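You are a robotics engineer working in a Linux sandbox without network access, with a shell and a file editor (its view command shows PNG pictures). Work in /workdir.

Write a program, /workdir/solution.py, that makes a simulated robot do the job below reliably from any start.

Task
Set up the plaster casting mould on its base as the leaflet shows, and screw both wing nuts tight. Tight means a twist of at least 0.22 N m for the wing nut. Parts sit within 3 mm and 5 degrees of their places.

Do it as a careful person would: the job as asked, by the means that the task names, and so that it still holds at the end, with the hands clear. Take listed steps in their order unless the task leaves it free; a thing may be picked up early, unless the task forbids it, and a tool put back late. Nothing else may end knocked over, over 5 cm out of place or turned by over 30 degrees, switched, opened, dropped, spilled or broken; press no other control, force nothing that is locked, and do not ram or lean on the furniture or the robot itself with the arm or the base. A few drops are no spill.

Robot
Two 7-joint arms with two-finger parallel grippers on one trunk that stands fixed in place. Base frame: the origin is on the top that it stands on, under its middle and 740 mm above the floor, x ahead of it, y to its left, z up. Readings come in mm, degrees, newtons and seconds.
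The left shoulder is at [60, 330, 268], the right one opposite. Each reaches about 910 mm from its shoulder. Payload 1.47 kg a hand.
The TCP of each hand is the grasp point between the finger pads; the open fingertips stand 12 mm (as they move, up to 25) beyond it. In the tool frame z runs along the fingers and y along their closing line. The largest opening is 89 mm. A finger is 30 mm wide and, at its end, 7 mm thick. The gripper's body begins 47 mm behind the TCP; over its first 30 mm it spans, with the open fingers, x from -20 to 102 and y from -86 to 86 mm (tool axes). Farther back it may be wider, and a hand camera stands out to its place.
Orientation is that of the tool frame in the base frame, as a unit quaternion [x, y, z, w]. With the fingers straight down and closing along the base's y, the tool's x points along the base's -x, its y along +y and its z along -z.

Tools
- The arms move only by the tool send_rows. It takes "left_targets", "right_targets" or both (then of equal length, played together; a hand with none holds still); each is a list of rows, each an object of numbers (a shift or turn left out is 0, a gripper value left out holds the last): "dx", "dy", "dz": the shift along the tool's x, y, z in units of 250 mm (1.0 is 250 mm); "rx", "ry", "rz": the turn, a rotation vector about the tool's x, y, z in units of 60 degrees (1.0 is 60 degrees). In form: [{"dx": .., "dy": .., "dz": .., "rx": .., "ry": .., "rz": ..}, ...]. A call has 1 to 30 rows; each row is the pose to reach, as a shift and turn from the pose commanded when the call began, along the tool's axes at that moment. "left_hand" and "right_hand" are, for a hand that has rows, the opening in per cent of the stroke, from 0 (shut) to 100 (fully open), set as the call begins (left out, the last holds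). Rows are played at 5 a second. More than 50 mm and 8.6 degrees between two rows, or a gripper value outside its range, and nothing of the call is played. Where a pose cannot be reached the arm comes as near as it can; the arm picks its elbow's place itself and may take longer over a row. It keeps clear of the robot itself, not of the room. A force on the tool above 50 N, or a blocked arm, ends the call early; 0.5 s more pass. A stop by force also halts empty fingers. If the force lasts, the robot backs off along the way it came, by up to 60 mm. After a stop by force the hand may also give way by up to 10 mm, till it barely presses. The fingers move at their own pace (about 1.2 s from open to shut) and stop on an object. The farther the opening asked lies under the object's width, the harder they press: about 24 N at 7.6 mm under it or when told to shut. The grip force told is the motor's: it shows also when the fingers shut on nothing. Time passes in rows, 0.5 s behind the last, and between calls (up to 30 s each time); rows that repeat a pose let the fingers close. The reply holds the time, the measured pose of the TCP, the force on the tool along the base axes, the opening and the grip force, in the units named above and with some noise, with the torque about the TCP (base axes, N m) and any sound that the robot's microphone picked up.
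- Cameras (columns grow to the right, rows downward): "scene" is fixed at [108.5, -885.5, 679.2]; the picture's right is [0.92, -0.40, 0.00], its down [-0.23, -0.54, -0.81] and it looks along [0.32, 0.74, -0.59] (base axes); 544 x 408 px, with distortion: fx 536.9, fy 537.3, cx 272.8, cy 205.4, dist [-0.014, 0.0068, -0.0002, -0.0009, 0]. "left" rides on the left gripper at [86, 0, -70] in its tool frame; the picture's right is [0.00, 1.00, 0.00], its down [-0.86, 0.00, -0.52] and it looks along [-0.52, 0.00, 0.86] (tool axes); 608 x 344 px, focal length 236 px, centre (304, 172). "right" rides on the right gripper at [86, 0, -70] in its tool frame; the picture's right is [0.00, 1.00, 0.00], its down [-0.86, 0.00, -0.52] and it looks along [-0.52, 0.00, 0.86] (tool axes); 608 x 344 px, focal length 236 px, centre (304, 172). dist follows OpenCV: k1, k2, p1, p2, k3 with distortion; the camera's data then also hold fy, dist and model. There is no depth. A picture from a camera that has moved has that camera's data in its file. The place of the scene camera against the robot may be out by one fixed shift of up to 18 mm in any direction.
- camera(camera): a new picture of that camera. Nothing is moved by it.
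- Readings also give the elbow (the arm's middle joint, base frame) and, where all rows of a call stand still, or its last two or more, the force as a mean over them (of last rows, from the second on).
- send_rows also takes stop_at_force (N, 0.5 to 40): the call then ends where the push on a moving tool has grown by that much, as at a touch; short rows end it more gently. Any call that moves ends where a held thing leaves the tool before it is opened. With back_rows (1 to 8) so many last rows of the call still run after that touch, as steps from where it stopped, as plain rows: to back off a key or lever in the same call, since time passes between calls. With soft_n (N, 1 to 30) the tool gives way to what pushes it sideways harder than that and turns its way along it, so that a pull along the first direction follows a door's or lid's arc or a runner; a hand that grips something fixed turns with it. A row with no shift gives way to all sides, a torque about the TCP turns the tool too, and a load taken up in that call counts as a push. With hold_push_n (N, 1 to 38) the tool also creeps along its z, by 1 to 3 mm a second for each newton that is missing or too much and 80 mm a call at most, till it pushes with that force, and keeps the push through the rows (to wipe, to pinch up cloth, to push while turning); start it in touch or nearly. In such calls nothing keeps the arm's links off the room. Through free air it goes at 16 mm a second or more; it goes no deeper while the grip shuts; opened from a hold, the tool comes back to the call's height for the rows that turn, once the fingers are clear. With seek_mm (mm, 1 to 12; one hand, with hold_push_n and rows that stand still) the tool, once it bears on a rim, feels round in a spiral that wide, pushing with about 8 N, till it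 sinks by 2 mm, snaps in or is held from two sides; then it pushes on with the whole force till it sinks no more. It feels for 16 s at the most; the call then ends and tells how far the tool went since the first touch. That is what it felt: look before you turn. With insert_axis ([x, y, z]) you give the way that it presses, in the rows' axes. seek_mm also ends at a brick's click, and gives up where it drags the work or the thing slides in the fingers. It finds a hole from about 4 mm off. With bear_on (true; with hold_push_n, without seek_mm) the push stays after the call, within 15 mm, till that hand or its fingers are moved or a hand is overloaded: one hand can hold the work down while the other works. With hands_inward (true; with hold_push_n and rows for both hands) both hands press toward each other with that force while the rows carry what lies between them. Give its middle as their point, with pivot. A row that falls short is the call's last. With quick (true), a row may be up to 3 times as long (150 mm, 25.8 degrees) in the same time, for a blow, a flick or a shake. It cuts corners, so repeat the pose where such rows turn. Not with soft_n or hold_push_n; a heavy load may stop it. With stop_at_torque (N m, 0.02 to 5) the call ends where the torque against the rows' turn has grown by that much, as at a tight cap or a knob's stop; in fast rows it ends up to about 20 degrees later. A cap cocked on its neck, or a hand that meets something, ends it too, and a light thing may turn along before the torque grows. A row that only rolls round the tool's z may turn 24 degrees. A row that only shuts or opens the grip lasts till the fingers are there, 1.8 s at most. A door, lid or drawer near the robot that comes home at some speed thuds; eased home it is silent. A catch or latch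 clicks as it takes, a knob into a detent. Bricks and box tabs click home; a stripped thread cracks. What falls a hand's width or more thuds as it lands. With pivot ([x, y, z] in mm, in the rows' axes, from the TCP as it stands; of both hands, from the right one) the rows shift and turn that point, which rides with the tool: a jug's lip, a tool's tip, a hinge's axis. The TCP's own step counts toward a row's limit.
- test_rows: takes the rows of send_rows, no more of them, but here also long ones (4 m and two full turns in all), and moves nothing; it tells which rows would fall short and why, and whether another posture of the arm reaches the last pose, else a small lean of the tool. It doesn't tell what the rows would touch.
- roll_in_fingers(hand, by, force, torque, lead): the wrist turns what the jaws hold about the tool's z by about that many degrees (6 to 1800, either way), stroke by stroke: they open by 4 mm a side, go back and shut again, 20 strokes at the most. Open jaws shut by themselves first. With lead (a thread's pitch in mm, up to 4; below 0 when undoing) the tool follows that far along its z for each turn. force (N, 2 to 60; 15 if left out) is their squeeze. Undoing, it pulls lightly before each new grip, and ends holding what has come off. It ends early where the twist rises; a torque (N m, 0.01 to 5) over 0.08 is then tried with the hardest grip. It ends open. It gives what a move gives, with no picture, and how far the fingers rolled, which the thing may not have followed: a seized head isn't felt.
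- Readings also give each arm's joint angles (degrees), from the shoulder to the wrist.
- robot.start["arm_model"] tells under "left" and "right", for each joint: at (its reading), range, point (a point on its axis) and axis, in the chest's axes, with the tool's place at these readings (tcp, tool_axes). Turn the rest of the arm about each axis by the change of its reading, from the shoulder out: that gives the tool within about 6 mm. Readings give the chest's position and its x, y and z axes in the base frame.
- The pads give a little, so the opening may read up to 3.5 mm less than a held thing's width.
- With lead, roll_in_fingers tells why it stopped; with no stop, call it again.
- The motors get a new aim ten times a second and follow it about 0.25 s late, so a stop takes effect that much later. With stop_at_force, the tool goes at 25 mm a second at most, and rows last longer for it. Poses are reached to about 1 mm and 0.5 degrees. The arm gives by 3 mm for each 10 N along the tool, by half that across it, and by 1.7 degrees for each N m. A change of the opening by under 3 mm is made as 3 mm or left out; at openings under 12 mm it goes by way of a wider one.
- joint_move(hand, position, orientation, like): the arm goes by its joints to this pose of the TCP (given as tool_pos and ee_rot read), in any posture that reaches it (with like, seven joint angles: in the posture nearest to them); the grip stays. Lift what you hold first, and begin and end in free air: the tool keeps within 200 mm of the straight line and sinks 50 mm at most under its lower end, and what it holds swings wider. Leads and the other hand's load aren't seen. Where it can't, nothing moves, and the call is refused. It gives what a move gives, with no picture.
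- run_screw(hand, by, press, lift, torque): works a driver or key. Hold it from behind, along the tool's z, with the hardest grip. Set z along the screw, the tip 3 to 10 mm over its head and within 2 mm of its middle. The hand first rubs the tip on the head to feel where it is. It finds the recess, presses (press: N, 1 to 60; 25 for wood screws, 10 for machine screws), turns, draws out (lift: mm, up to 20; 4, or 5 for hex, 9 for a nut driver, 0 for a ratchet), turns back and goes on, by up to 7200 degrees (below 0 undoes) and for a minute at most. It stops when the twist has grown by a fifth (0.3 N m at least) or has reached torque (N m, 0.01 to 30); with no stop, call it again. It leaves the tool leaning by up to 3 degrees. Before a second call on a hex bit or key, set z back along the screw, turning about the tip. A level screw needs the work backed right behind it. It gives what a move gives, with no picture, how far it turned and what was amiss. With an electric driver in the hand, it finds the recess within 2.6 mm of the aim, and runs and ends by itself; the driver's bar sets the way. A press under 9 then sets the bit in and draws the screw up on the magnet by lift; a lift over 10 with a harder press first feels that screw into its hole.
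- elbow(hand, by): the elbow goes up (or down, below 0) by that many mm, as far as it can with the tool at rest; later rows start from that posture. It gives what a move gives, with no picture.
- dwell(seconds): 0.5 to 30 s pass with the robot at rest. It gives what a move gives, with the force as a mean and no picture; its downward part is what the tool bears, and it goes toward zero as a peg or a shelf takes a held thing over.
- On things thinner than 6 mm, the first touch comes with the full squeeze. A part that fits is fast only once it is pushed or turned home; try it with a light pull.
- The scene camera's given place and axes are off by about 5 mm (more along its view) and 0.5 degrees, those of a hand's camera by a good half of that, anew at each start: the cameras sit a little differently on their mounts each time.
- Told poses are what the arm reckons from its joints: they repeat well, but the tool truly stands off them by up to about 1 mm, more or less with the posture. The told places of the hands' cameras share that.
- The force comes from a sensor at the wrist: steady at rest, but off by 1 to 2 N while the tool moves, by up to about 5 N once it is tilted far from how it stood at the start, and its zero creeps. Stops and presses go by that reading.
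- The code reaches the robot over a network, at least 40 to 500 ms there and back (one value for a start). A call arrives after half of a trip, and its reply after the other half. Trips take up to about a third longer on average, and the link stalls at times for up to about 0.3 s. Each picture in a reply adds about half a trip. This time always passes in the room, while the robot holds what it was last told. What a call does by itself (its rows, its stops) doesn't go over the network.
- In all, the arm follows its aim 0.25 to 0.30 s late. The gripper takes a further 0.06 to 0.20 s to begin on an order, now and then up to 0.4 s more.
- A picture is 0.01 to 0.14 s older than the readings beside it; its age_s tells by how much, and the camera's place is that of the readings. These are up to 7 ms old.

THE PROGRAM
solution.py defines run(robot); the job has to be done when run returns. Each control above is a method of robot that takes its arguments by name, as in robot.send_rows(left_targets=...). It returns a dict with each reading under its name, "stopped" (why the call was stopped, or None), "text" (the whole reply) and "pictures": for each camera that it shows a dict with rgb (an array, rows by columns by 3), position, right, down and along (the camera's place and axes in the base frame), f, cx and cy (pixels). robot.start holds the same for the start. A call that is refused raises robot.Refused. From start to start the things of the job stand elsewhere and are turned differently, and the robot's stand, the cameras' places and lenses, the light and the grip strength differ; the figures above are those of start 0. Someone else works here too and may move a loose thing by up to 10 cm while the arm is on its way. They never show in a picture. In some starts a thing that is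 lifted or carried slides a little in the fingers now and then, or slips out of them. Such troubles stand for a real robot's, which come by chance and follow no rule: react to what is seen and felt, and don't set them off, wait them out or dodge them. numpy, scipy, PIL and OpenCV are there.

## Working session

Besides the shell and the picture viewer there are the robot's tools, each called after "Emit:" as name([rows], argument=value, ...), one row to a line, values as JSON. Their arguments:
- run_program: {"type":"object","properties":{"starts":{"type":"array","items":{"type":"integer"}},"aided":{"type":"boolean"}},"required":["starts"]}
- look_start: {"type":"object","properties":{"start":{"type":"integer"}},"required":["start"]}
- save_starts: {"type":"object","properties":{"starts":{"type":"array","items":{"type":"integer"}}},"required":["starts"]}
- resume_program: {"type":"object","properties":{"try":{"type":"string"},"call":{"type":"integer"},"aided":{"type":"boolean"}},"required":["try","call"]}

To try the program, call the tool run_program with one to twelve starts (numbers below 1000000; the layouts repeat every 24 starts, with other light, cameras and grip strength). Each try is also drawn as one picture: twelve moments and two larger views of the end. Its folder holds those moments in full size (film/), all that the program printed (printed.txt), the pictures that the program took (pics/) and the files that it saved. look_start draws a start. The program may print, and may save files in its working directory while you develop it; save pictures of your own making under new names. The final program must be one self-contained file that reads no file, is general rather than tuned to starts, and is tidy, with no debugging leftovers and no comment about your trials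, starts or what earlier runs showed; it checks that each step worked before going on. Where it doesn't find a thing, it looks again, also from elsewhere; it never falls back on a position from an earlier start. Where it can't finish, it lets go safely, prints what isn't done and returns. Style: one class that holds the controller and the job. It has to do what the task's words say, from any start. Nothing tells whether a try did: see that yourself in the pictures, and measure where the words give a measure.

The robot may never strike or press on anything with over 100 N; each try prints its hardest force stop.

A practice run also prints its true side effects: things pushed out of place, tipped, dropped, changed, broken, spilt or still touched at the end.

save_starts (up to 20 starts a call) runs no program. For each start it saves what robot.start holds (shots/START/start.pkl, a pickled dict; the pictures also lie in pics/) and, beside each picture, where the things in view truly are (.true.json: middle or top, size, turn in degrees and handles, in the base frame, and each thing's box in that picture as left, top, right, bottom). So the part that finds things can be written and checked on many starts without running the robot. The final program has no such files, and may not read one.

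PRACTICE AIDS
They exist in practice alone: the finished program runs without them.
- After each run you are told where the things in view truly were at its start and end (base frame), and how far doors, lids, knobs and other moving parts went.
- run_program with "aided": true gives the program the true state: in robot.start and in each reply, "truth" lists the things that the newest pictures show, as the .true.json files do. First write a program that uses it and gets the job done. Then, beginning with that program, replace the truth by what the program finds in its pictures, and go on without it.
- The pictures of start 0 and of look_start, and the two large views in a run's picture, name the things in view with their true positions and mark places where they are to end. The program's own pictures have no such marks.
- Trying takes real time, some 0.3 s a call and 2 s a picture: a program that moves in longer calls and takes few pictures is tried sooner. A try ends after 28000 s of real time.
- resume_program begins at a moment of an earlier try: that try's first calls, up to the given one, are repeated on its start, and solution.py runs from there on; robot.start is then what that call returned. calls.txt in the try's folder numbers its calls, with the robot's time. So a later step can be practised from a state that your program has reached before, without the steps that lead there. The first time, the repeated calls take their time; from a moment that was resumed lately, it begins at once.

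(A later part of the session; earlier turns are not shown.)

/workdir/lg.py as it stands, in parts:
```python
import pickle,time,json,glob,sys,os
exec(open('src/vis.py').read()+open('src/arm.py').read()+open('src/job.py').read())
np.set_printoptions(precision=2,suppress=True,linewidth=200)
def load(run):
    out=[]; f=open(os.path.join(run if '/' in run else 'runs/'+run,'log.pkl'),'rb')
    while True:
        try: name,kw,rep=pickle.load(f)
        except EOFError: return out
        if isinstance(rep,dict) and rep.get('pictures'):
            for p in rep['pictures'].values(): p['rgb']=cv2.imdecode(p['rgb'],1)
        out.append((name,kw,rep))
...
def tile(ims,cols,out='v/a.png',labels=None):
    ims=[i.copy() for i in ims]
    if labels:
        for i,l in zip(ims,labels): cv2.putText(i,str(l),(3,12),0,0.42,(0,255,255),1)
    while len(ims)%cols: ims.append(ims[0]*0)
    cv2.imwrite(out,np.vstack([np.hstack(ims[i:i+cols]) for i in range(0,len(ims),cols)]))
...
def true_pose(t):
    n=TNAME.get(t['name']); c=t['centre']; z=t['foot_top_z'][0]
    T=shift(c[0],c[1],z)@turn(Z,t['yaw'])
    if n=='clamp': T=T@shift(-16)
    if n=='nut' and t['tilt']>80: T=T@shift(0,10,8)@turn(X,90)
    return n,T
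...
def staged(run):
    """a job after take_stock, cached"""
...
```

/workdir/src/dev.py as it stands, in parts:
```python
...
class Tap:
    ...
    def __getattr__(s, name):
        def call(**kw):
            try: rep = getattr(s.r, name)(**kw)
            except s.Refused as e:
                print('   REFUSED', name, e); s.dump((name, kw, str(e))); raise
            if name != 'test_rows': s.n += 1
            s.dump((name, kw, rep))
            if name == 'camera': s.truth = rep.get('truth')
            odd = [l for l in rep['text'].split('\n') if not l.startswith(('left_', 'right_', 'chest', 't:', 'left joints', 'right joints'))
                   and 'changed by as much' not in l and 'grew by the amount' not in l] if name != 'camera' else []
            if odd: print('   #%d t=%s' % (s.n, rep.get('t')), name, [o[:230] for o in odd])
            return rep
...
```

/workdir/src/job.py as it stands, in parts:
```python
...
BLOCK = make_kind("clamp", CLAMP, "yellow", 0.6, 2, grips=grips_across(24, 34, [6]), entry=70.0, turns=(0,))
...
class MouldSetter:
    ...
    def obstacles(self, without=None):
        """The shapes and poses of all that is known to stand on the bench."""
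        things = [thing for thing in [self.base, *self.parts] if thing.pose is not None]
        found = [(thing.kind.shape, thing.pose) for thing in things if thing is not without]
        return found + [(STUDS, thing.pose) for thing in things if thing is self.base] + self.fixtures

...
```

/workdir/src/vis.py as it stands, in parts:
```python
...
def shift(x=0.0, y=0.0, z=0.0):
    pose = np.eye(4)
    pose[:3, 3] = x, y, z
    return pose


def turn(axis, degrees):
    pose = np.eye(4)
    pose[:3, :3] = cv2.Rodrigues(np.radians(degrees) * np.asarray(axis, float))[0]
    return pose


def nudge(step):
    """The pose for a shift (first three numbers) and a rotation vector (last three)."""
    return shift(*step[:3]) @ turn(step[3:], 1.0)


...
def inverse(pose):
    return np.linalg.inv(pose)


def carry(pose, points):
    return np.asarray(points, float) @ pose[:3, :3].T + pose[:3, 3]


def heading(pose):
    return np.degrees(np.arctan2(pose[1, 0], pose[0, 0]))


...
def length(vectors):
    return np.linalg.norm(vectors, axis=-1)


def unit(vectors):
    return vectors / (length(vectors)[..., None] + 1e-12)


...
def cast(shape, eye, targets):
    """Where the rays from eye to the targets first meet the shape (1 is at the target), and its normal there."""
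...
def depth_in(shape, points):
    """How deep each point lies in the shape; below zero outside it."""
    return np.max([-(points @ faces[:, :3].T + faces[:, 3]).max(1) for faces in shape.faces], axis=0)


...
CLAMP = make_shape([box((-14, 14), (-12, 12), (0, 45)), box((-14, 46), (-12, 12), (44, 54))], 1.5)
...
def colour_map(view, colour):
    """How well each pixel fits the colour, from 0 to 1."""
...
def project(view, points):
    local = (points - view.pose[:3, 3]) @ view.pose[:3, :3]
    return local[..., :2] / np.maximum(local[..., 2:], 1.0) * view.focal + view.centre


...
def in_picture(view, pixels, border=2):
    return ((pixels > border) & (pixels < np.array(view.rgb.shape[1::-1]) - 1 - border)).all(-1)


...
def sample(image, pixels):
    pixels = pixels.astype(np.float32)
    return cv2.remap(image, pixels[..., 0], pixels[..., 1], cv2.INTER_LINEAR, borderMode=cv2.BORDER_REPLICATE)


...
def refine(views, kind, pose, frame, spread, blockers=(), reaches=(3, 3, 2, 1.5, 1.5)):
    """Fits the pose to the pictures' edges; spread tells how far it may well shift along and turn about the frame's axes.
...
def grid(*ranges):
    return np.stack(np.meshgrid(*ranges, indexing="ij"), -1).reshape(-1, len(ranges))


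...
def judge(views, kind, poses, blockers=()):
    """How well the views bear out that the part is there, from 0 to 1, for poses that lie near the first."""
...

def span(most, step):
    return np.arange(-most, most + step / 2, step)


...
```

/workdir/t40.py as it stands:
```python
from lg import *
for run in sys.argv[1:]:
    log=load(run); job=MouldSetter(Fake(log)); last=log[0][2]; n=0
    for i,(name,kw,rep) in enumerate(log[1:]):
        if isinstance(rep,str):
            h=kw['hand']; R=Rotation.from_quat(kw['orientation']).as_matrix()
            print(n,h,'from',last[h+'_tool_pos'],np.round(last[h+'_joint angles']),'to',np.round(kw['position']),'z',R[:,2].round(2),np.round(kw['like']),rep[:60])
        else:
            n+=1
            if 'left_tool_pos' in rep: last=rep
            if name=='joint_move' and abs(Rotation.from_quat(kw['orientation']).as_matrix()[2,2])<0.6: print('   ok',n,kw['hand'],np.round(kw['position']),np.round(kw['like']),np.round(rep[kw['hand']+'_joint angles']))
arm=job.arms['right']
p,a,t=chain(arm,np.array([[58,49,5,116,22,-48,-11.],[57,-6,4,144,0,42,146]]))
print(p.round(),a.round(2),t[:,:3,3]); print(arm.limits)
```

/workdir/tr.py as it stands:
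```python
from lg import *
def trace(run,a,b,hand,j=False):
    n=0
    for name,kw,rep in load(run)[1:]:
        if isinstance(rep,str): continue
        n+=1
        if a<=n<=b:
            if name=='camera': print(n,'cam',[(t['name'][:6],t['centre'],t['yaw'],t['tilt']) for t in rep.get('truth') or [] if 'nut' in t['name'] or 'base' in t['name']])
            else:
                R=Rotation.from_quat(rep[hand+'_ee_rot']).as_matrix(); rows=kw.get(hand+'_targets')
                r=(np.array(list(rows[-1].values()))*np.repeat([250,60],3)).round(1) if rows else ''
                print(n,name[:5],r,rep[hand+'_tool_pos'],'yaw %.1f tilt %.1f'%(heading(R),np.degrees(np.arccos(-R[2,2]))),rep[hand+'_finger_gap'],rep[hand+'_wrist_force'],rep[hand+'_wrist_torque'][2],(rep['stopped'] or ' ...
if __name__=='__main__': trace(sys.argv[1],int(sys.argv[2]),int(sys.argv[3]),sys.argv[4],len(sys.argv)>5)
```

```bash
cd /workdir; sed -i "s/and 'changed by as much' not in l/and 'stops so far' not in l and 'changed by as much' not in l/" src/dev.py; for f in runs/027*/log.txt; do sed -i '/\[.stops so far: [0-9]*.\]/d' $f; done
python tr.py 027_start103 218 228 right | sed -E 's/ +/ /g' | cut -c1-200; python tr.py 027_start106 184 190 right | sed -E 's/ +/ /g' | cut -c1-200;  awk '/slipped/{f=1} f' runs/027_start106/log.txt | grep -v follow | head -24 | cut -c1-150; for s in 100 101 102 103 105 106 107 109; do echo $s $(grep held runs/027_start$s/log.txt | python -c "
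import sys,re
for l in sys.stdin:
    v=[float(x) for x in re.findall(r'-?\d+\.\d*',l)]
    if max(map(abs,v))>2.5: print(l.split()[0],v,end=' ')
" | cut -c1-400); done
```

```text
218 send_ [ -0.4 0.3 149. -0. -0. 1.7] [386.4, 124.1, 60.7] yaw 62.3 tilt 0.3 58.4 [-0.3, -0.7, 0.1] 0.03 
219 cam [('mould ', [237.0, -165.0, 44.0], -87.0, 0), ('wing n', [370.0, -45.0, 8.0], -124.0, 90), ('wing n', [383.0, 119.0, 8.0], 153.0, 90)]
220 send_ [-0.1 0.1 0. -0. -0. -0.6] [386.5, 124.2, 61.0] yaw 62.7 tilt 0.1 58.4 [-0.4, -0.3, -0.1] 0.03 
221 send_ [ 0. -0. 36.4 -0. 0. -0. ] [386.2, 124.3, 24.0] yaw 62.7 tilt 0.1 58.4 [0.2, -0.3, -0.1] 0.03 
222 send_ [0. 0. 0. 0. 0. 0.] [386.7, 124.2, 24.5] yaw 62.7 tilt 0.1 36.0 [-0.1, -0.3, 0.3] 0.03 
223 send_ [ -0. 0. -185.4 0. -0. 0. ] [386.4, 123.8, 209.9] yaw 62.7 tilt 0.2 36.0 [-0.3, 0.0, -0.1] 0.04 
224 joint [277.7, 112.1, 209.7] yaw -179.9 tilt 59.9 36.0 [-0.3, -0.4, 0.0] 0.07 
225 cam [('mould ', [237.0, -165.0, 44.0], -87.0, 0), ('wing n', [370.0, -45.0, 8.0], -124.0, 90), ('wing n', [266.0, 112.0, 195.0], -90.0, 30)]
226 send_ [-106.3 0. 61.5 -0. 0. 0.4] [277.3, 111.6, 159.1] yaw -179.9 tilt 60.0 0.0 [-0.2, -0.4, 0.2] 0.06 stopped in row 3 (right hand): the held 
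227 send_ [ 44. -0.1 -25.4 -0. -0. 0. ] [277.1, 111.1, 210.2] yaw 180.0 tilt 59.7 0.0 [-0.3, -0.1, 0.2] 0.1 
228 joint [386.5, 123.8, 210.0] yaw 62.3 tilt 0.4 0.0 [-0.1, -0.2, 0.5] 0.03 
184 cam [('mould ', [272.0, -316.0, 44.0], -87.0, 0), ('wing n', [374.0, 44.0, 8.0], 119.0, 90), ('wing n', [276.0, 38.0, 8.0], -122.0, 90)]
185 send_ [-0. 0.2 0. -0. -0. -0. ] [462.5, -592.5, 98.9] yaw -156.3 tilt 0.3 46.0 [-0.1, -0.8, -0.8] 0.01 
186 send_ [ 0. -0. 40.1 -0. -0. -0. ] [462.7, -592.7, 59.0] yaw -156.3 tilt 0.2 46.0 [-0.7, -1.0, -0.6] 0.01 
187 send_ [0. 0. 0. 0. 0. 0.] [462.8, -592.8, 59.3] yaw -156.3 tilt 0.3 23.9 [-0.9, -1.0, -0.5] 0.02 
188 send_ [ -0. 0. -151.1 -0. 0. -0. ] [462.7, -591.9, 165.3] yaw -156.2 tilt 0.2 0.0 [-0.3, -0.8, -1.2] 0.02 stopped in row 5 (right hand): the held 
189 send_ [0. 0. 0. 0. 0. 0.] [462.6, -592.3, 165.3] yaw -156.3 tilt 0.2 88.4 [-0.4, -0.9, -1.3] 0.02 
190 send_ [ -0. 0. -44.8 -0. 0. -0. ] [461.8, -591.4, 209.6] yaw -156.3 tilt 0.2 88.4 [-0.5, -0.5, -1.1] 0.01 
Setback: the clamp slipped out of the fingers
TAKE clamp right grip [  6.  -0.  59.   0.  -0. 180.] gap 46 cost 6.9
#225 find clamp [ 526.4 -615.9    0.   142.9] tilt0 0.47 [0.37 0.33]
#230 find clamp [ 494.  -605.9   -0.   -34.2] tilt0 0.57 [0.54 0.53]
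#244 find clamp [ 497.8 -602.2   -0.    47.9] tilt0 0.43 [0.43 0.31]
#258 find clamp [ 506.3 -594.1   -0.    53.3] tilt0 0.69 [0.52 0.47]
TAKE clamp right grip [  6.  -0.  59.   0.  -0. 180.] gap 46 cost 6.8
#261 find clamp [ 500.5 -597.1    0.   -35.5] tilt0 0.49 [0.48 0.32]
#266 find clamp [ 485.2 -600.1   -0.   -36.3] tilt0 0.55 [0.52 0.4 ]
#280 find clamp [ 498.1 -602.8   -0.    47.2] tilt0 0.45 [0.43 0.31]
#294 find clamp [ 510.2 -588.8    0.    53.9] tilt0 0.62 [0.53 0.49]
TAKE clamp right grip [  6.  -0.  59.   0.  -0. 180.] gap 46 cost 7.3
#305 held [ 0.6  0.4  3.3  0.  -2.5 -0.8]
#307 held [ 0.1 -0.1  0.1 -0.   0.   0.1]
#309 peck short 0.2 [-0.6, -0.6, -0.4]
#312 CONFIRM clamp [-0.  -0.   2.6 -0.   0.7 -0.5] q0.56 t 688.6
TAKE clamp right grip [ 6.  0. 59.  0. -0.  0.] gap 46 cost 5.6
#316 find clamp [ 488.4 -612.8    0.   -36.2] tilt0 0.56 [0.54 0.32]
#321 find clamp [ 493.7 -606.5    0.   -36.7] tilt0 0.57 [0.54 0.3 ]
#335 find clamp [ 515.3 -597.    -0.   146.5] tilt0 0.43 [0.41 0.38]
#349 find clamp [ 506.5 -593.4   -0.    53.5] tilt0 0.71 [0.55 0.41]
TAKE clamp right grip [ 6.  0. 59.  0. -0.  0.] gap 46 cost 5.6
#352 find clamp [ 513.6 -632.2    0.   143.3] tilt0 0.57 [0.41 0.41]
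#357 find clamp [ 493.8 -605.9   -0.   -34. ] tilt0 0.57 [0.53 0.29]
100
101
102 #130 [-1.1, 0.0, 2.9, -0.0, 0.2, -0.0] #173 [-0.7, 0.1, 1.4, -0.0, 3.3, -0.1] #231 [0.9, -0.1, -0.6, -0.0, 3.2, -0.4]
103 #169 [0.5, -0.2, 0.9, 0.0, 2.6, 0.3] #226 [496.7]
105
106 #65 [0.3, -0.1, 3.8, 0.0, -0.0, -0.0] #128 [0.1, -0.1, 2.9, 0.0, -0.1, 0.0] #188 [425.1] #305 [0.6, 0.4, 3.3, 0.0, -2.5, -0.8]
107 #180 [0.2, -0.2, 1.5, 0.0, 2.8, 0.3] #185 [0.6, -0.3, 0.2, -0.0, -6.8, 0.3] #190 [2.3, 0.4, -2.9, 0.0, -3.5, -0.6]
109Traceback (most recent call last):
  File "<string>", line 5, in <module>
    if max(map(abs,v))>2.5: print(l.split()[0],v,end=' ')
       ~~~^^^^^^^^^^^^
ValueError: max() iterable argument is empty
```

```bash
cd /workdir; python t40.py 027_start101 027_start107 2>&1 | grep -v "^ *\[" | grep -v "   ok" | cut -c1-170 | head -8; python tr.py 027_start101 24 31 left j | cut -c1-150 | sed -E 's/ +/ /g'; python tr.py 027_start101 22 22 right j | cut -c1-150; cat > t41.py <<'E'
from lg import *
run=sys.argv[1]; a,b=int(sys.argv[2]),int(sys.argv[3]); n=0; last=None
for name,kw,rep in load(run)[1:]:
    if isinstance(rep,str): continue
    n+=1
    if a<=n<=b and name=='camera':
        h=kw['camera']; T={t['name']+str(t['centre'][2]>90):t for t in rep['truth']}
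        nut=T.get('wing nutTrue'); base=T.get('mould baseFalse')
        if nut:
            B=true_pose(base)[1]; studs=carry(B,[[113,0,0],[-113,0,0]])[:,:2]; st=studs[length(studs-nut['centre'][:2]).argmin()]
            print(n,h[0],'tcp',last[h+'_tool_pos'],'nut',nut['centre'],nut['tilt'],'stud',st.round(1),end=' ')
    elif a<=n<=b and kw.get('stop_at_force')==5: print('->',rep[h+'_tool_pos'],'yaw %.0f'%heading(Rotation.from_quat(rep[h+'_ee_rot']).as_matrix()))
    if 'left_tool_pos' in rep: last=rep
E
python t41.py 027_start101 272 300 | cut -c1-220;  python t41.py 027_start101 385 395| cut -c1-220; python tr.py 027_start101 403 403 right;python tr.py 027_start101 403 403 left; grep -A12 "^#27[0-9] " runs/027_start101/log.txt | head -16 | cut -c1-120
```

```text
24 left from [300.5, 399.9, 329.9] [-16. -45.  -0. 137.  -0.  88. -16.] to [ 222. -191.  170.] z [ 0.14 -0.11 -0.98] [ 75.  12.   0. 114.  -8.  46.  42.] it found no way 
293 right from [456.3, 84.2, 209.9] [ 47.  21.  -1.  93.   0.  67. 145.] to [211.  68. 210.] z [-0.87  0.   -0.5 ] [  46.   22.    0.  103.   40.  102. -143.] it found no
293 right from [456.3, 84.2, 209.9] [ 47.  21.  -1.  93.   0.  67. 145.] to [207. 114. 210.] z [-0.87  0.   -0.5 ] [  50.   28.    0.   94.   43.  102. -139.] it found no
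293 right from [456.3, 84.2, 209.9] [ 47.  21.  -1.  93.   0.  67. 145.] to [167.  78. 210.] z [-0.87  0.   -0.5 ] [  51.   19.    0.  109.   43.   98. -141.] it found no
293 right from [456.3, 84.2, 209.9] [ 47.  21.  -1.  93.   0.  67. 145.] to [165. 132. 210.] z [-0.87  0.   -0.5 ] [  55.   26.    0.   98.   45.   98. -137.] it found no
293 right from [456.3, 84.2, 209.9] [ 47.  21.  -1.  93.   0.  67. 145.] to [165.  83. 210.] z [-0.61 -0.61 -0.5 ] [  64.   41.    0.   72.   20.  124. -159.] it found no


24 joint [300.5, 399.9, 329.9] yaw 0.1 tilt 0.2 88.8 [-0.1, 0.0, -0.1] -0.01 [-16. -45. -0. 137. -0. 88. -16.]
25 joint [227.7, -186.1, 170.3] yaw -67.8 tilt 9.7 88.8 [0.2, -0.3, 0.1] -0.01 [ 70. 11. 2. 116. -2. 43. 6.]
26 cam [('mould ', [235.0, -200.0, 44.0], -88.0, 0), ('wing n', [489.0, -59.0, 8.0], 47.0, 90), ('wing n', [372.0, -112.0, 8.0], -156.0, 90)]
27 send_ [ 6.9 -0. -39.2 0. 0. 0. ] [228.5, -184.6, 210.1] yaw -67.8 tilt 9.7 88.8 [0.1, 0.0, 0.1] -0.01 [ 70. 8. 3. 113. -1. 49. 
28 joint [236.4, -215.2, 170.1] yaw 92.1 tilt 10.0 88.8 [-0.5, -0.5, 0.1] -0.01 [ 74. 31. -1. 83. -2. 76. 166.]
29 cam [('mould ', [235.0, -200.0, 44.0], -88.0, 0), ('wing n', [489.0, -59.0, 8.0], 47.0, 90), ('wing n', [372.0, -112.0, 8.0], -156.0, 90)]
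30 send_ [ 6.9 0. -39.2 -0. -0. 0. ] [236.4, -215.4, 170.2] yaw 92.0 tilt 10.0 88.8 [-0.3, 0.2, 0.7] 0.0 stopped in row 1 (left hand): the a
31 joint [250.4, -198.0, 169.9] yaw -177.8 tilt 9.9 88.8 [-0.2, 0.1, 0.0] 0.01 [ 64. 23. 3. 96. 9. 65. -115.]
22 cam [('mould ', [235.0, -200.0, 44.0], -88.0, 0), ('wing n', [489.0, -59.0, 8.0], 47.0, 90), ('wing n', [372.0, -112.0, 8.0], -156.0, 90)]
403 send_ [0. 0. 0. 0. 0. 0.] [239.3, -313.4, 98.8] yaw 152.0 tilt 0.2 16.0 [0.9, 4.0, 0.5] -0.01  
403 send_  [300.0, 399.8, 329.7] yaw -0.1 tilt 0.3 50.0 [0.2, 0.6, 0.2] 0.01  
#270    follow [393.8  74.1   0.  -73.8] 0.01 wing nut [0.72 0.71 0.48]
#276 held [-1.6  0.1  0.6 -0.   1.9 -1.1]
#276    follow [ 235.5 -200.8    0.1   92.2] 0.01 base [0.77 0.48 0.26]
#278 held [ 1.1  0.  -1.4 -0.  -1.2  0.4]
#278    follow [ 235.3 -200.7    0.1   92.2] 0.00 base [0.79 0.16 0.1 ]
#280 peck short 8.7 [-0.4, 1.6, 0.5]
#282 held [ 1.3 -0.1 -1.4  0.   0.7 -0.4]
#282    follow [ 235.5 -200.7    0.1   92. ] -0.05 base [0.76 0.15 0.15]
#284 peck short 12.0 [0.0, 1.0, 0.2]
#286 held [ 0.4  0.1 -0.4 -0.   0.3  0. ]
#286    follow [ 235.5 -200.7    0.1   92.1] -0.01 base [0.8  0.15 0.13]
#288 peck short 11.6 [-0.4, 1.2, 0.6]
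#290 held [-0.  -0.  -0.  -0.  -0.  -0.1]
#290    follow [ 235.7 -201.     0.1   91.9] -0.02 base [0.78 0.17 0.12]
#292 peck short 12.2 [-0.1, 0.9, 0.4]
#294 held [ 0.   0.  -0.  -0.  -0.   0.3]Traceback (most recent call last):
  File "/workdir/t41.py", line 12, in <module>
    elif a<=n<=b and kw.get('stop_at_force')==5: print('->',rep[h+'_tool_pos'],'yaw %.0f'%heading(Rotation.from_quat(rep[h+'_ee_rot']).as_matrix()))
                                                                ^
NameError: name 'h' is not defined
Traceback (most recent call last):
  File "/workdir/t41.py", line 12, in <module>
    elif a<=n<=b and kw.get('stop_at_force')==5: print('->',rep[h+'_tool_pos'],'yaw %.0f'%heading(Rotation.from_quat(rep[h+'_ee_rot']).as_matrix()))
                                                                ^
NameError: name 'h' is not defined
```

```bash
cd /workdir; sed -i 's/n=0; last=None/n=0; last=None; h="right"/' t41.py; python t41.py 027_start101 276 300 | cut -c1-220;  python t41.py 027_start101 385 395| cut -c1-220; for s in 100 101 102 105 107 109; do echo $s $(awk '/TAKE wing nut .*27\./{f=1; printf " ||"} f&&/held/{gsub(/ +/," "); if(c++<3) printf " %s",$0} f&&/peck/{printf " p%s",$4} /TAKE/{c=0} /TAKE wing nut .*17\./{f=0}' runs/027_start$s/log.txt | sed 's/held//g' | cut -c1-900); done
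```

```text
276 r tcp [240.2, -313.0, 210.0] nut [240.0, -313.0, 194.0] 0 stud [ 238.9 -312.9] 278 r tcp [239.4, -311.9, 137.5] nut [240.0, -313.0, 121.0] 2 stud [ 238.9 -312.9] -> [239.5, -311.9, 112.8] yaw 91
282 r tcp [239.0, -313.0, 122.0] nut [239.0, -313.0, 106.0] 1 stud [ 238.9 -312.9] -> [239.8, -315.7, 114.7] yaw 91
286 r tcp [239.3, -315.1, 119.9] nut [240.0, -316.0, 104.0] 1 stud [ 238.9 -312.9] -> [240.1, -312.4, 113.9] yaw 91
290 r tcp [239.8, -313.3, 120.6] nut [240.0, -314.0, 104.0] 1 stud [ 238.9 -312.9] -> [238.9, -314.5, 114.5] yaw 91
294 r tcp [237.9, -315.1, 120.3] nut [238.0, -316.0, 104.0] 1 stud [ 238.9 -312.9] -> [241.0, -314.6, 114.5] yaw 91
298 r tcp [240.7, -314.7, 120.2] nut [241.0, -315.0, 104.0] 1 stud [ 238.9 -312.9] -> [239.0, -316.1, 114.8] yaw 91
-> [241.3, -313.3, 114.2] yaw 152
387 r tcp [240.8, -313.4, 121.2] nut [241.0, -313.0, 104.0] 1 stud [ 238.9 -312.9] -> [239.1, -315.7, 114.9] yaw 151
391 r tcp [237.3, -315.5, 123.1] nut [238.0, -315.0, 106.0] 1 stud [ 238.9 -312.9] -> [237.8, -311.6, 105.2] yaw 151
100 || #277 [ 0.8 0. -1.2 0. 0.5 0.2] #279 [-0. 0.1 -0. 0. -0. -0.4] p9.5 #283 [-0.3 -0.1 -0. -0. 0. 0.8] p9.9 p8.6 p9.9 p8.9 p11.6 p11.7 p10.7 p10.8 p11.9 p10.6 p10.8 p10.6 || #350 [ 1. -0. -1.8 0. 0.9 0.6] #352 [-0.1 -0. 0. -0. -0. 0.2] p11.7 #356 [ 1. 0. -1.1 0. 0.2 -0.1] p13.0 p12.9 p12.9 p12.3 p10.6 p10.6 p12.6 p12.2 p12.3 p11.4 p12.1 p12.1 || #424 [ 1.5 0.1 -2.1 -0. 0.8 0.3] #426 [ 0.1 -0. -0. -0. 0. 0. ] p10.4 #430 [-0.1 0.1 -0. -0. -0. 0.4] p10.3 p2.5 || #569 [-0.7 0. -0. -0. -0. 0.4] #571 [ 0. 0.1 -0. 0. -0. -0.4] p7.8 #575 [ 0. -0. -0. -0. -0. 0.1] p8.5 p-0.2
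101 || || #276 [-1.6 0.1 0.6 -0. 1.9 -1.1] #278 [ 1.1 0. -1.4 -0. -1.2 0.4] p8.7 #282 [ 1.3 -0.1 -1.4 0. 0.7 -0.4] p12.0 p11.6 p12.2 p12.2 p12.5 p12.4 p12.3 p12.4 p12.2 p12.4 p12.3 p12.3 || #349 [ 1.4 0.2 -1.6 -0. -0. -0.6] #351 [-0. -0.2 -0. -0. -0. 0.8] p10.2 #355 [ 0.6 0.1 -1.2 0. 1.9 -0.4] p12.7 p12.6 p12.2 p12.5 p12.2 p11.3 p9.4 p10.8 p9.2 p-0.4 || || #549 [ 1.3 0.1 -1.4 -0. -0.1 -0.7] #551 [-0.1 -0.1 0. 0. 0. -0.1] p9.8 #555 [-0.1 -0. 0. -0. 0. 0.1] p10.3 p1.5
102 || #248 [ 0.9 -0.2 0.3 0. 0.7 0.5] #250 [-0. 0.1 0. -0. 0. -0.8] p10.0 #254 [ 0.1 0. -0.2 -0. 0.5 0.7] p11.3 p1.5 || #388 [ 0.6 -0.2 -1.4 0. 0.7 0.7] #390 [ 0. 0.1 -0. 0. -0. -0.3] p1.5
105 || #265 [ 2.4 0. -2.1 0. -0.3 0.1] #267 [ 0. -0. 0. 0. 0. 0.] p9.8 #271 [-1.9 0. 1.9 0. 1.3 0.1] p7.6 p-0.1 || #405 [ 0.3 -0. -0. -0. -0. -0.1] #407 [ 0. -0. -0. -0. -0. 0.5] p0.3
107 || #313 [ 0.3 0.1 -1. 0. -1.3 -0.1] #315 [-0. 0. 0. 0. 0. -0.] p8.8 #319 [-0. 0. 0. 0. 0. 0.3] p9.5 p0.8 || #447 [ 0.1 -0. -0. -0. -0. 0. ] #449 [ 0.1 -0. -0. -0. -0. 0. ] p-0.1
109 || #247 [ 0. -0.1 -0. -0. 0. 0.5] #249 [ 0.4 0.2 -0.6 -0. 0.5 -0.8] p8.3 #253 [-0. -0. -0. -0. 0. 0.3] p9.1 p0.3 || #376 [ 1.5 0.3 -1.7 0. 0.3 0.5] #378 [ 0. -0.1 0. 0. -0. -0.3] p1.8
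```

```bash
cd /workdir; mkdir -p src_ctx6; cp src/*.py src_ctx6/; python - <<'E'
s=open('src/vis.py').read()
s=s.replace('''def span(most, step):''','''def known_depth(view, things):
    """For every second pixel, how far ahead the nearest of the things lies."""
    rows, columns = view.clear[::2, ::2].shape
    rays = np.c_[(2 * grid(range(rows), range(columns))[:, ::-1] - view.centre) / view.focal, np.ones(rows * columns)]
    depth = np.full(len(rays), 1e4, np.float32)
    for shape, pose in things:
        eye, targets = carry(inverse(pose), view.pose[:3, 3]), carry(inverse(pose) @ view.pose, rays)
        near = length(np.cross(unit(targets - eye), shape.middle - eye)) < shape.radius
        depth[near] = np.minimum(depth[near], cast(shape, eye, targets[near])[0])
    return depth.reshape(rows, columns)


def hunt(views, kind, area, others, alike, most=5):
    """The poses, tilted any way, in which the part best covers its colour in all views; alike are things of that colour."""
    layers = []
    for view in views:
        explained = cv2.resize(np.float32(known_depth(view, alike) < 1e4), view.clear.shape[::-1])
        likely = colour_map(view, kind.colour) * (1 - 0.45 * cv2.dilate(explained, np.ones((3, 3))))
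        layers.append((view, cv2.GaussianBlur(likely, (0, 0), 0.8), known_depth(view, [*others, *view.blockers])))

    def cover(points):
        total, count = 0.0, 0.0
        for view, likely, depth in layers:
            pixels = project(view, points)
            seen = in_picture(view, pixels) & ((points - view.pose[:3, 3]) @ view.pose[:3, 2] < sample(depth, pixels / 2) + 1.5)
            total, count = total + seen * sample(likely, pixels), count + seen
        return ((total + 0.2) / (count + 1) * np.clip(1 + points[..., 2] / 2, 0, 1)).mean(1)

    random, shape = np.random.default_rng(0), kind.shape
    outline = (shape.points - shape.middle)[random.permutation(len(shape.points))[:60]]
    places = random.uniform((*area[0], 0), (*area[1], 95), (30000, 10, 3))
    scores = np.concatenate([cover(block[:, None]) for block in places.transpose(1, 0, 2)])
    places = places.transpose(1, 0, 2).reshape(-1, 3)[np.argsort(-scores)[:3000]]
    turns, scores = Rotation.random(len(places), random), np.zeros(len(places))
    for step in np.geomspace(shape.radius / 3, 0.5, 70):
        size = step * random.uniform(0, 1, (len(places), 1))
        new_places = places + size * random.normal(size=places.shape)
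        new_turns = turns * Rotation.from_rotvec(size * random.normal(size=places.shape) / outline.std(0) / 3)
        new_scores = cover(outline @ new_turns.as_matrix().transpose(0, 2, 1) + new_places[:, None])
        both = np.r_[scores, new_scores]
        kept = np.arange(len(scores)) + len(scores) * (new_scores > scores)
        kept = kept[np.argsort(-both[kept])[:int(0.96 * len(kept)) + 10]]
        places, turns, scores = np.r_[places, new_places][kept], Rotation.concatenate([turns, new_turns])[kept], both[kept]
    poses = []
    for place, rotation in zip(places, turns):
        pose = nudge(np.r_[place, rotation.as_rotvec(degrees=True)]) @ shift(*-shape.middle)
        points = carry(pose, shape.core)
        if len(poses) < most and all((depth_in(shape, carry(inverse(other), points)) > 0).mean() < 0.75 for other in poses):
            poses.append(pose)
    return poses


def locate_fallen(views, kind, pose, blockers):
    """The pose that fits the views best, near the given one or near one of its half turns."""
    middle = shift(*kind.shape.middle)
    poses = [pose @ middle @ turn(axis, 180) @ inverse(middle) for axis in (0 * X, X, Y, Z)]
    fits = [refine(views, kind, pose, pose @ middle, (5, 5, 5, 10, 10, 10), blockers, (5, 4, 3, 2, 1.5))[0] for pose in poses]
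    return max(fits, key=lambda fit: judge(views, kind, [fit], blockers)[0])


def span(most, step):''')
open('src/vis.py','w').write(s)
E
cat > t42.py <<'E'
from lg import *
job,V=staged('027_start106')
part=[p for p in job.parts if p.kind is BLOCK and p.pose[1,3]<-560][0]; part.pose=None
for ns in [(226,231),(317,322)]:
    W=[v for v in V if ns[0]<=v.n<=ns[1]]
    others=job.obstacles(part); t0=time.time()
    P=hunt(W,BLOCK,((300,-750),(660,-400)),others,[(p.kind.shape,p.pose) for p in job.parts if p.kind is BLOCK and p.pose is not None]); t1=time.time()
    for p in P:
        q=locate_fallen(W,BLOCK,p,others); print(len(W),carry(p,CLAMP.middle),p[2,:3],carry(q,CLAMP.middle),q[2,:3],judge(W,BLOCK,[q],others))
    print(t1-t0,time.time()-t1)
E
python t42.py 2>&1 | tail -20
```

```text
2 [ 520.35 -603.4    36.68] [0.97 0.11 0.23] [ 520.88 -603.9    40.37] [0.95 0.15 0.27] [0.23]
2 [ 513.28 -606.59   37.04] [ 0.95 -0.06  0.31] [ 512.96 -607.23   37.26] [ 0.95  0.08 -0.3 ] [0.3]
2 [ 519.61 -602.57   45.47] [0.94 0.2  0.3 ] [ 519.61 -602.89   46.95] [0.93 0.21 0.31] [0.22]
2 [ 510.27 -620.24   36.81] [-0.4   0.05 -0.92] [ 510.61 -620.01   30.79] [-0.46  0.03 -0.89] [0.56]
2 [ 499.04 -610.22   36.01] [0.99 0.08 0.15] [ 502.36 -613.48   26.16] [-0.97  0.05 -0.25] [0.48]
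1.4110591411590576 0.873450517654419
2 [ 289.22 -420.81   64.21] [-0.64 -0.46 -0.62] [ 288.88 -422.79   63.75] [-0.67  0.47  0.57] [0.4]
2 [ 286.74 -418.53   57.03] [-0.82 -0.36 -0.44] [ 287.09 -418.31   57.  ] [ 0.82 -0.34  0.46] [0.44]
2 [ 517.68 -601.14   36.83] [0.98 0.01 0.2 ] [ 515.3  -602.04   35.72] [-0.98  0.   -0.21] [0.2]
2 [ 510.65 -620.06   37.57] [-0.44  0.08 -0.9 ] [ 511.5  -620.36   32.52] [-0.51  0.05 -0.86] [0.58]
2 [ 513.61 -603.98   42.64] [ 0.94 -0.11  0.31] [ 512.46 -604.69   41.88] [ 0.95  0.12 -0.3 ] [0.29]
1.4020464420318604 0.8404462337493896
```

```bash
cd /workdir; cat >> t42.py <<'E'
W=[v for v in V if 221<=v.n<=258]
print([(v.n,v.pose[:3,3].round()) for v in W])
T=shift(511,-601,12)@turn(Z,54)@turn(X,90)@shift(*-CLAMP.middle)
ims=[]
for v in W:
    c=project(v,np.array([511,-601,12.])).astype(int)
    if in_picture(v,c,30):
        im=np.uint8(np.clip(v.rgb[...,::-1],0,255)); m=np.uint8(255*colour_map(v,'yellow'))[...,None].repeat(3,2)
        ims+=[cv2.resize(cv2.getRectSubPix(i,(100,100),tuple(map(float,c))),(200,200)) for i in (im,m)]
tile(ims[:12],6)
E
python t42.py | tail -1 | cut -c1-600
```

```text
[(222, array([ 350., -451.,  400.])), (225, array([ 565., -519.,  281.])), (228, array([ 517., -608.,  331.])), (230, array([ 522., -580.,  331.])), (233, array([463., 137., 402.])), (235, array([198., 147., 402.])), (237, array([299., -68., 402.])), (240, array([ 258., -214.,  400.])), (242, array([ 462., -254.,  401.])), (244, array([ 334., -463.,  401.])), (247, array([457., 155., 402.])), (249, array([221., 160., 402.])), (251, array([284., -59., 403.])), (254, array([ 262., -203.,  401.])), (256, array([ 457., -235.,  401.])), (258, array([ 350., -451.,  402.]))]
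```

View /workdir/v/a.png

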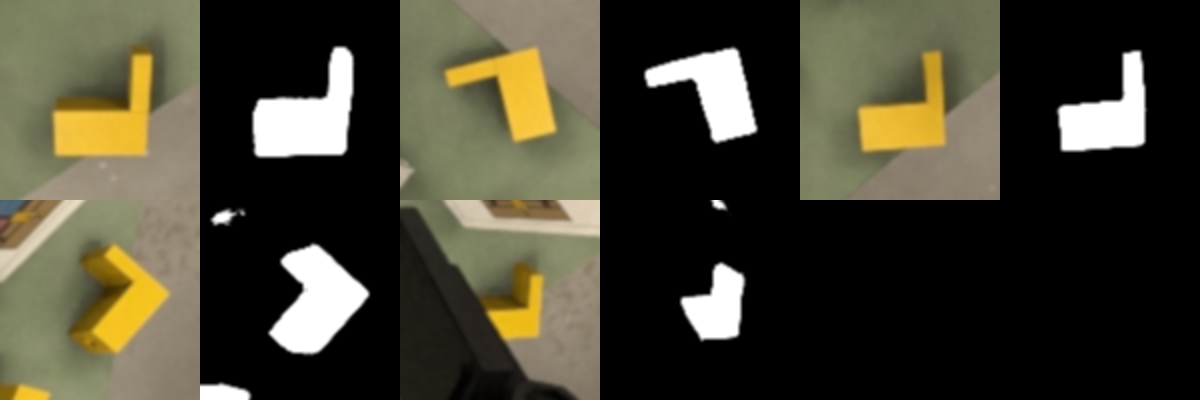

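```bash
cd /workdir; python - <<'E'
s=open('src/vis.py').read()
s=s.replace('''        likely = colour_map(view, kind.colour) * (1 - 0.45 * cv2.dilate(explained, np.ones((3, 3))))
        layers.append((view, cv2.GaussianBlur(likely, (0, 0), 0.8), known_depth(view, [*others, *view.blockers])))
''','''        likely = colour_map(view, kind.colour)
        inner = np.clip(2 * cv2.GaussianBlur(likely, (0, 0), 2.5) - 1, 0, 1)
        likely = cv2.dilate(likely, np.ones((3, 3))) * (1 - 0.3 * inner) * (1 - 0.45 * cv2.dilate(explained, np.ones((5, 5))))
        layers.append((view, cv2.GaussianBlur(likely, (0, 0), 0.7), known_depth(view, [*others, *view.blockers])))
''')
open('src/vis.py','w').write(s)
s=open('t42.py').read()
s=s[:s.index('W=[v for v in V if 221')].replace('[(226,231),(317,322)]','[(226,231),(225,231),(225,244)]')
open('t42.py','w').write(s)
E
python t42.py 2>&1 | tail -20
```

```text
2 [ 502.27 -613.97   34.15] [ 0.98 -0.14  0.11] [ 501.78 -614.35   28.58] [ 0.98 -0.14  0.11] [0.63]
2 [ 510.65 -601.27   20.69] [-0.03  0.99  0.1 ] [ 510.62 -602.19   13.2 ] [-0.09  0.99  0.06] [0.91]
2 [ 511.7  -619.4    41.96] [ 0.66 -0.16  0.74] [ 510.96 -619.61   38.48] [ 0.65 -0.15  0.75] [0.56]
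2 [ 510.22 -607.23   35.93] [ 0.98 -0.03  0.18] [ 509.8  -607.68   34.84] [ 0.98 -0.    0.18] [0.35]
2 [ 493.74 -605.19   41.11] [0.67 0.01 0.74] [ 492.27 -606.24   32.46] [0.67 0.03 0.74] [0.57]
1.6047232151031494 0.9485957622528076
3 [ 510.52 -601.7    14.57] [-0.15  0.98  0.09] [ 510.69 -602.25   11.1 ] [-0.09  0.99  0.06] [0.89]
3 [ 508.4  -603.32   34.77] [0.82 0.56 0.09] [ 508.23 -603.76   29.25] [0.79 0.61 0.07] [0.51]
3 [ 493.38 -606.06   40.17] [-0.48 -0.12 -0.87] [ 491.61 -606.93   31.05] [-0.5  -0.15 -0.85] [0.56]
3 [ 500.94 -609.04   31.33] [-0.13 -0.11 -0.99] [ 500.11 -612.31   20.28] [-0.1  -0.05 -0.99] [0.55]
3 [ 502.71 -601.49   41.19] [-0.26 -0.47 -0.85] [ 503.22 -602.47   41.41] [-0.3  -0.5  -0.81] [0.42]
2.2091872692108154 1.577444314956665
9 [ 508.79 -602.47   31.26] [0.72 0.7  0.03] [ 509.67 -601.66   31.64] [0.68 0.73 0.06] [0.57]
9 [ 504.17 -615.96   30.8 ] [-0.12  0.18 -0.98] [ 504.   -616.99   29.71] [-0.1   0.17 -0.98] [0.48]
9 [ 513.18 -599.73   33.35] [ 1.   -0.01  0.06] [ 513.34 -600.35   32.21] [1.   0.   0.05] [0.35]
9 [ 509.22 -604.58   26.92] [ 0.79 -0.53  0.29] [ 508.91 -605.02   26.3 ] [ 0.79  0.55 -0.29] [0.46]
9 [ 508.4  -600.63   33.79] [ 0.91 -0.4   0.08] [ 508.01 -601.13   33.72] [ 0.9   0.43 -0.09] [0.42]
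6.342009544372559 3.414548397064209
```

```bash
cd /workdir; python - <<'E'
s=open('src/vis.py').read()
s=s.replace("np.clip(1 + points[..., 2] / 2, 0, 1)","np.clip(1.5 + points[..., 2] / 4, 0, 1)")
s=s.replace("    poses = []\n    for place, rotation in zip(places, turns):","    global DBG; DBG=(cover,outline,scores)\n    poses = []\n    for place, rotation in zip(places, turns):")
open('src/vis.py','w').write(s)
s=open('t42.py').read()
s+='''    T=shift(511,-601.5,12)@turn(Z,54)@turn(X,90)
    import lg; cover,outline,scores=lg.DBG; print('truth',cover(carry(T,outline)[None]),scores[:3],scores[-1],len(scores))
'''
open('t42.py','w').write(s)
E
python t42.py 2>&1 | tail -20
```

```text
2 [ 506.98 -618.44   35.66] [-0.3   0.09 -0.95] [ 506.11 -619.02   20.98] [-0.3   0.12 -0.94] [0.57]
2 [ 506.76 -610.49   34.46] [ 0.98 -0.14  0.16] [ 504.22 -612.27   34.38] [ 0.98 -0.14  0.13] [0.53]
2 [ 498.82 -607.2    41.81] [-0.25 -0.09 -0.96] [ 499.16 -608.49   39.28] [-0.28 -0.07 -0.96] [0.43]
2 [ 514.46 -617.25   38.31] [ 0.66 -0.03  0.75] [ 513.13 -620.24   27.69] [ 0.65 -0.07  0.75] [0.54]
1.5271999835968018 0.8941471576690674
truth [0.63] [0.62 0.59 0.59] 0.4604811848103847 397
3 [ 510.7  -601.31   15.71] [-0.09  1.    0.02] [ 510.7  -602.23   11.11] [-0.08  0.99  0.06] [0.89]
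3 [ 506.32 -605.87   31.44] [0.88 0.46 0.11] [ 506.09 -606.61   27.32] [0.87 0.49 0.07] [0.52]
3 [ 510.15 -616.67   34.65] [-0.38  0.03 -0.92] [ 509.12 -618.53   26.48] [-0.39  0.04 -0.92] [0.47]
3 [ 498.2  -607.58   34.4 ] [-0.28 -0.05 -0.96] [ 497.04 -609.61   23.69] [-0.28 -0.06 -0.96] [0.47]
3 [ 503.86 -612.81   37.55] [ 0.98 -0.19  0.12] [ 502.45 -613.6    31.84] [ 0.98 -0.18  0.11] [0.57]
2.3726017475128174 1.3024845123291016
truth [0.67] [0.66 0.66 0.64] 0.4906700583795706 397
9 [ 510.73 -600.88   16.21] [ 0.15  0.99 -0.01] [ 510.92 -601.13   11.7 ] [-0.    1.    0.01] [0.88]
9 [ 506.74 -605.04   30.83] [0.83 0.56 0.06] [ 506.83 -605.9    28.45] [0.84 0.54 0.06] [0.53]
9 [ 508.32 -613.4    34.64] [-0.24  0.1  -0.97] [ 507.72 -614.57   32.38] [-0.24  0.09 -0.97] [0.45]
9 [ 503.24 -613.43   29.76] [ 0.98 -0.18  0.07] [ 503.13 -611.34   29.37] [0.96 0.28 0.03] [0.63]
9 [ 514.74 -601.34   30.68] [0.99 0.08 0.08] [ 514.02 -601.09   30.53] [-0.99 -0.1   0.1 ] [0.37]
6.0617899894714355 3.4993863105773926
truth [0.7] [0.67 0.66 0.65] 0.509771764082095 397
```

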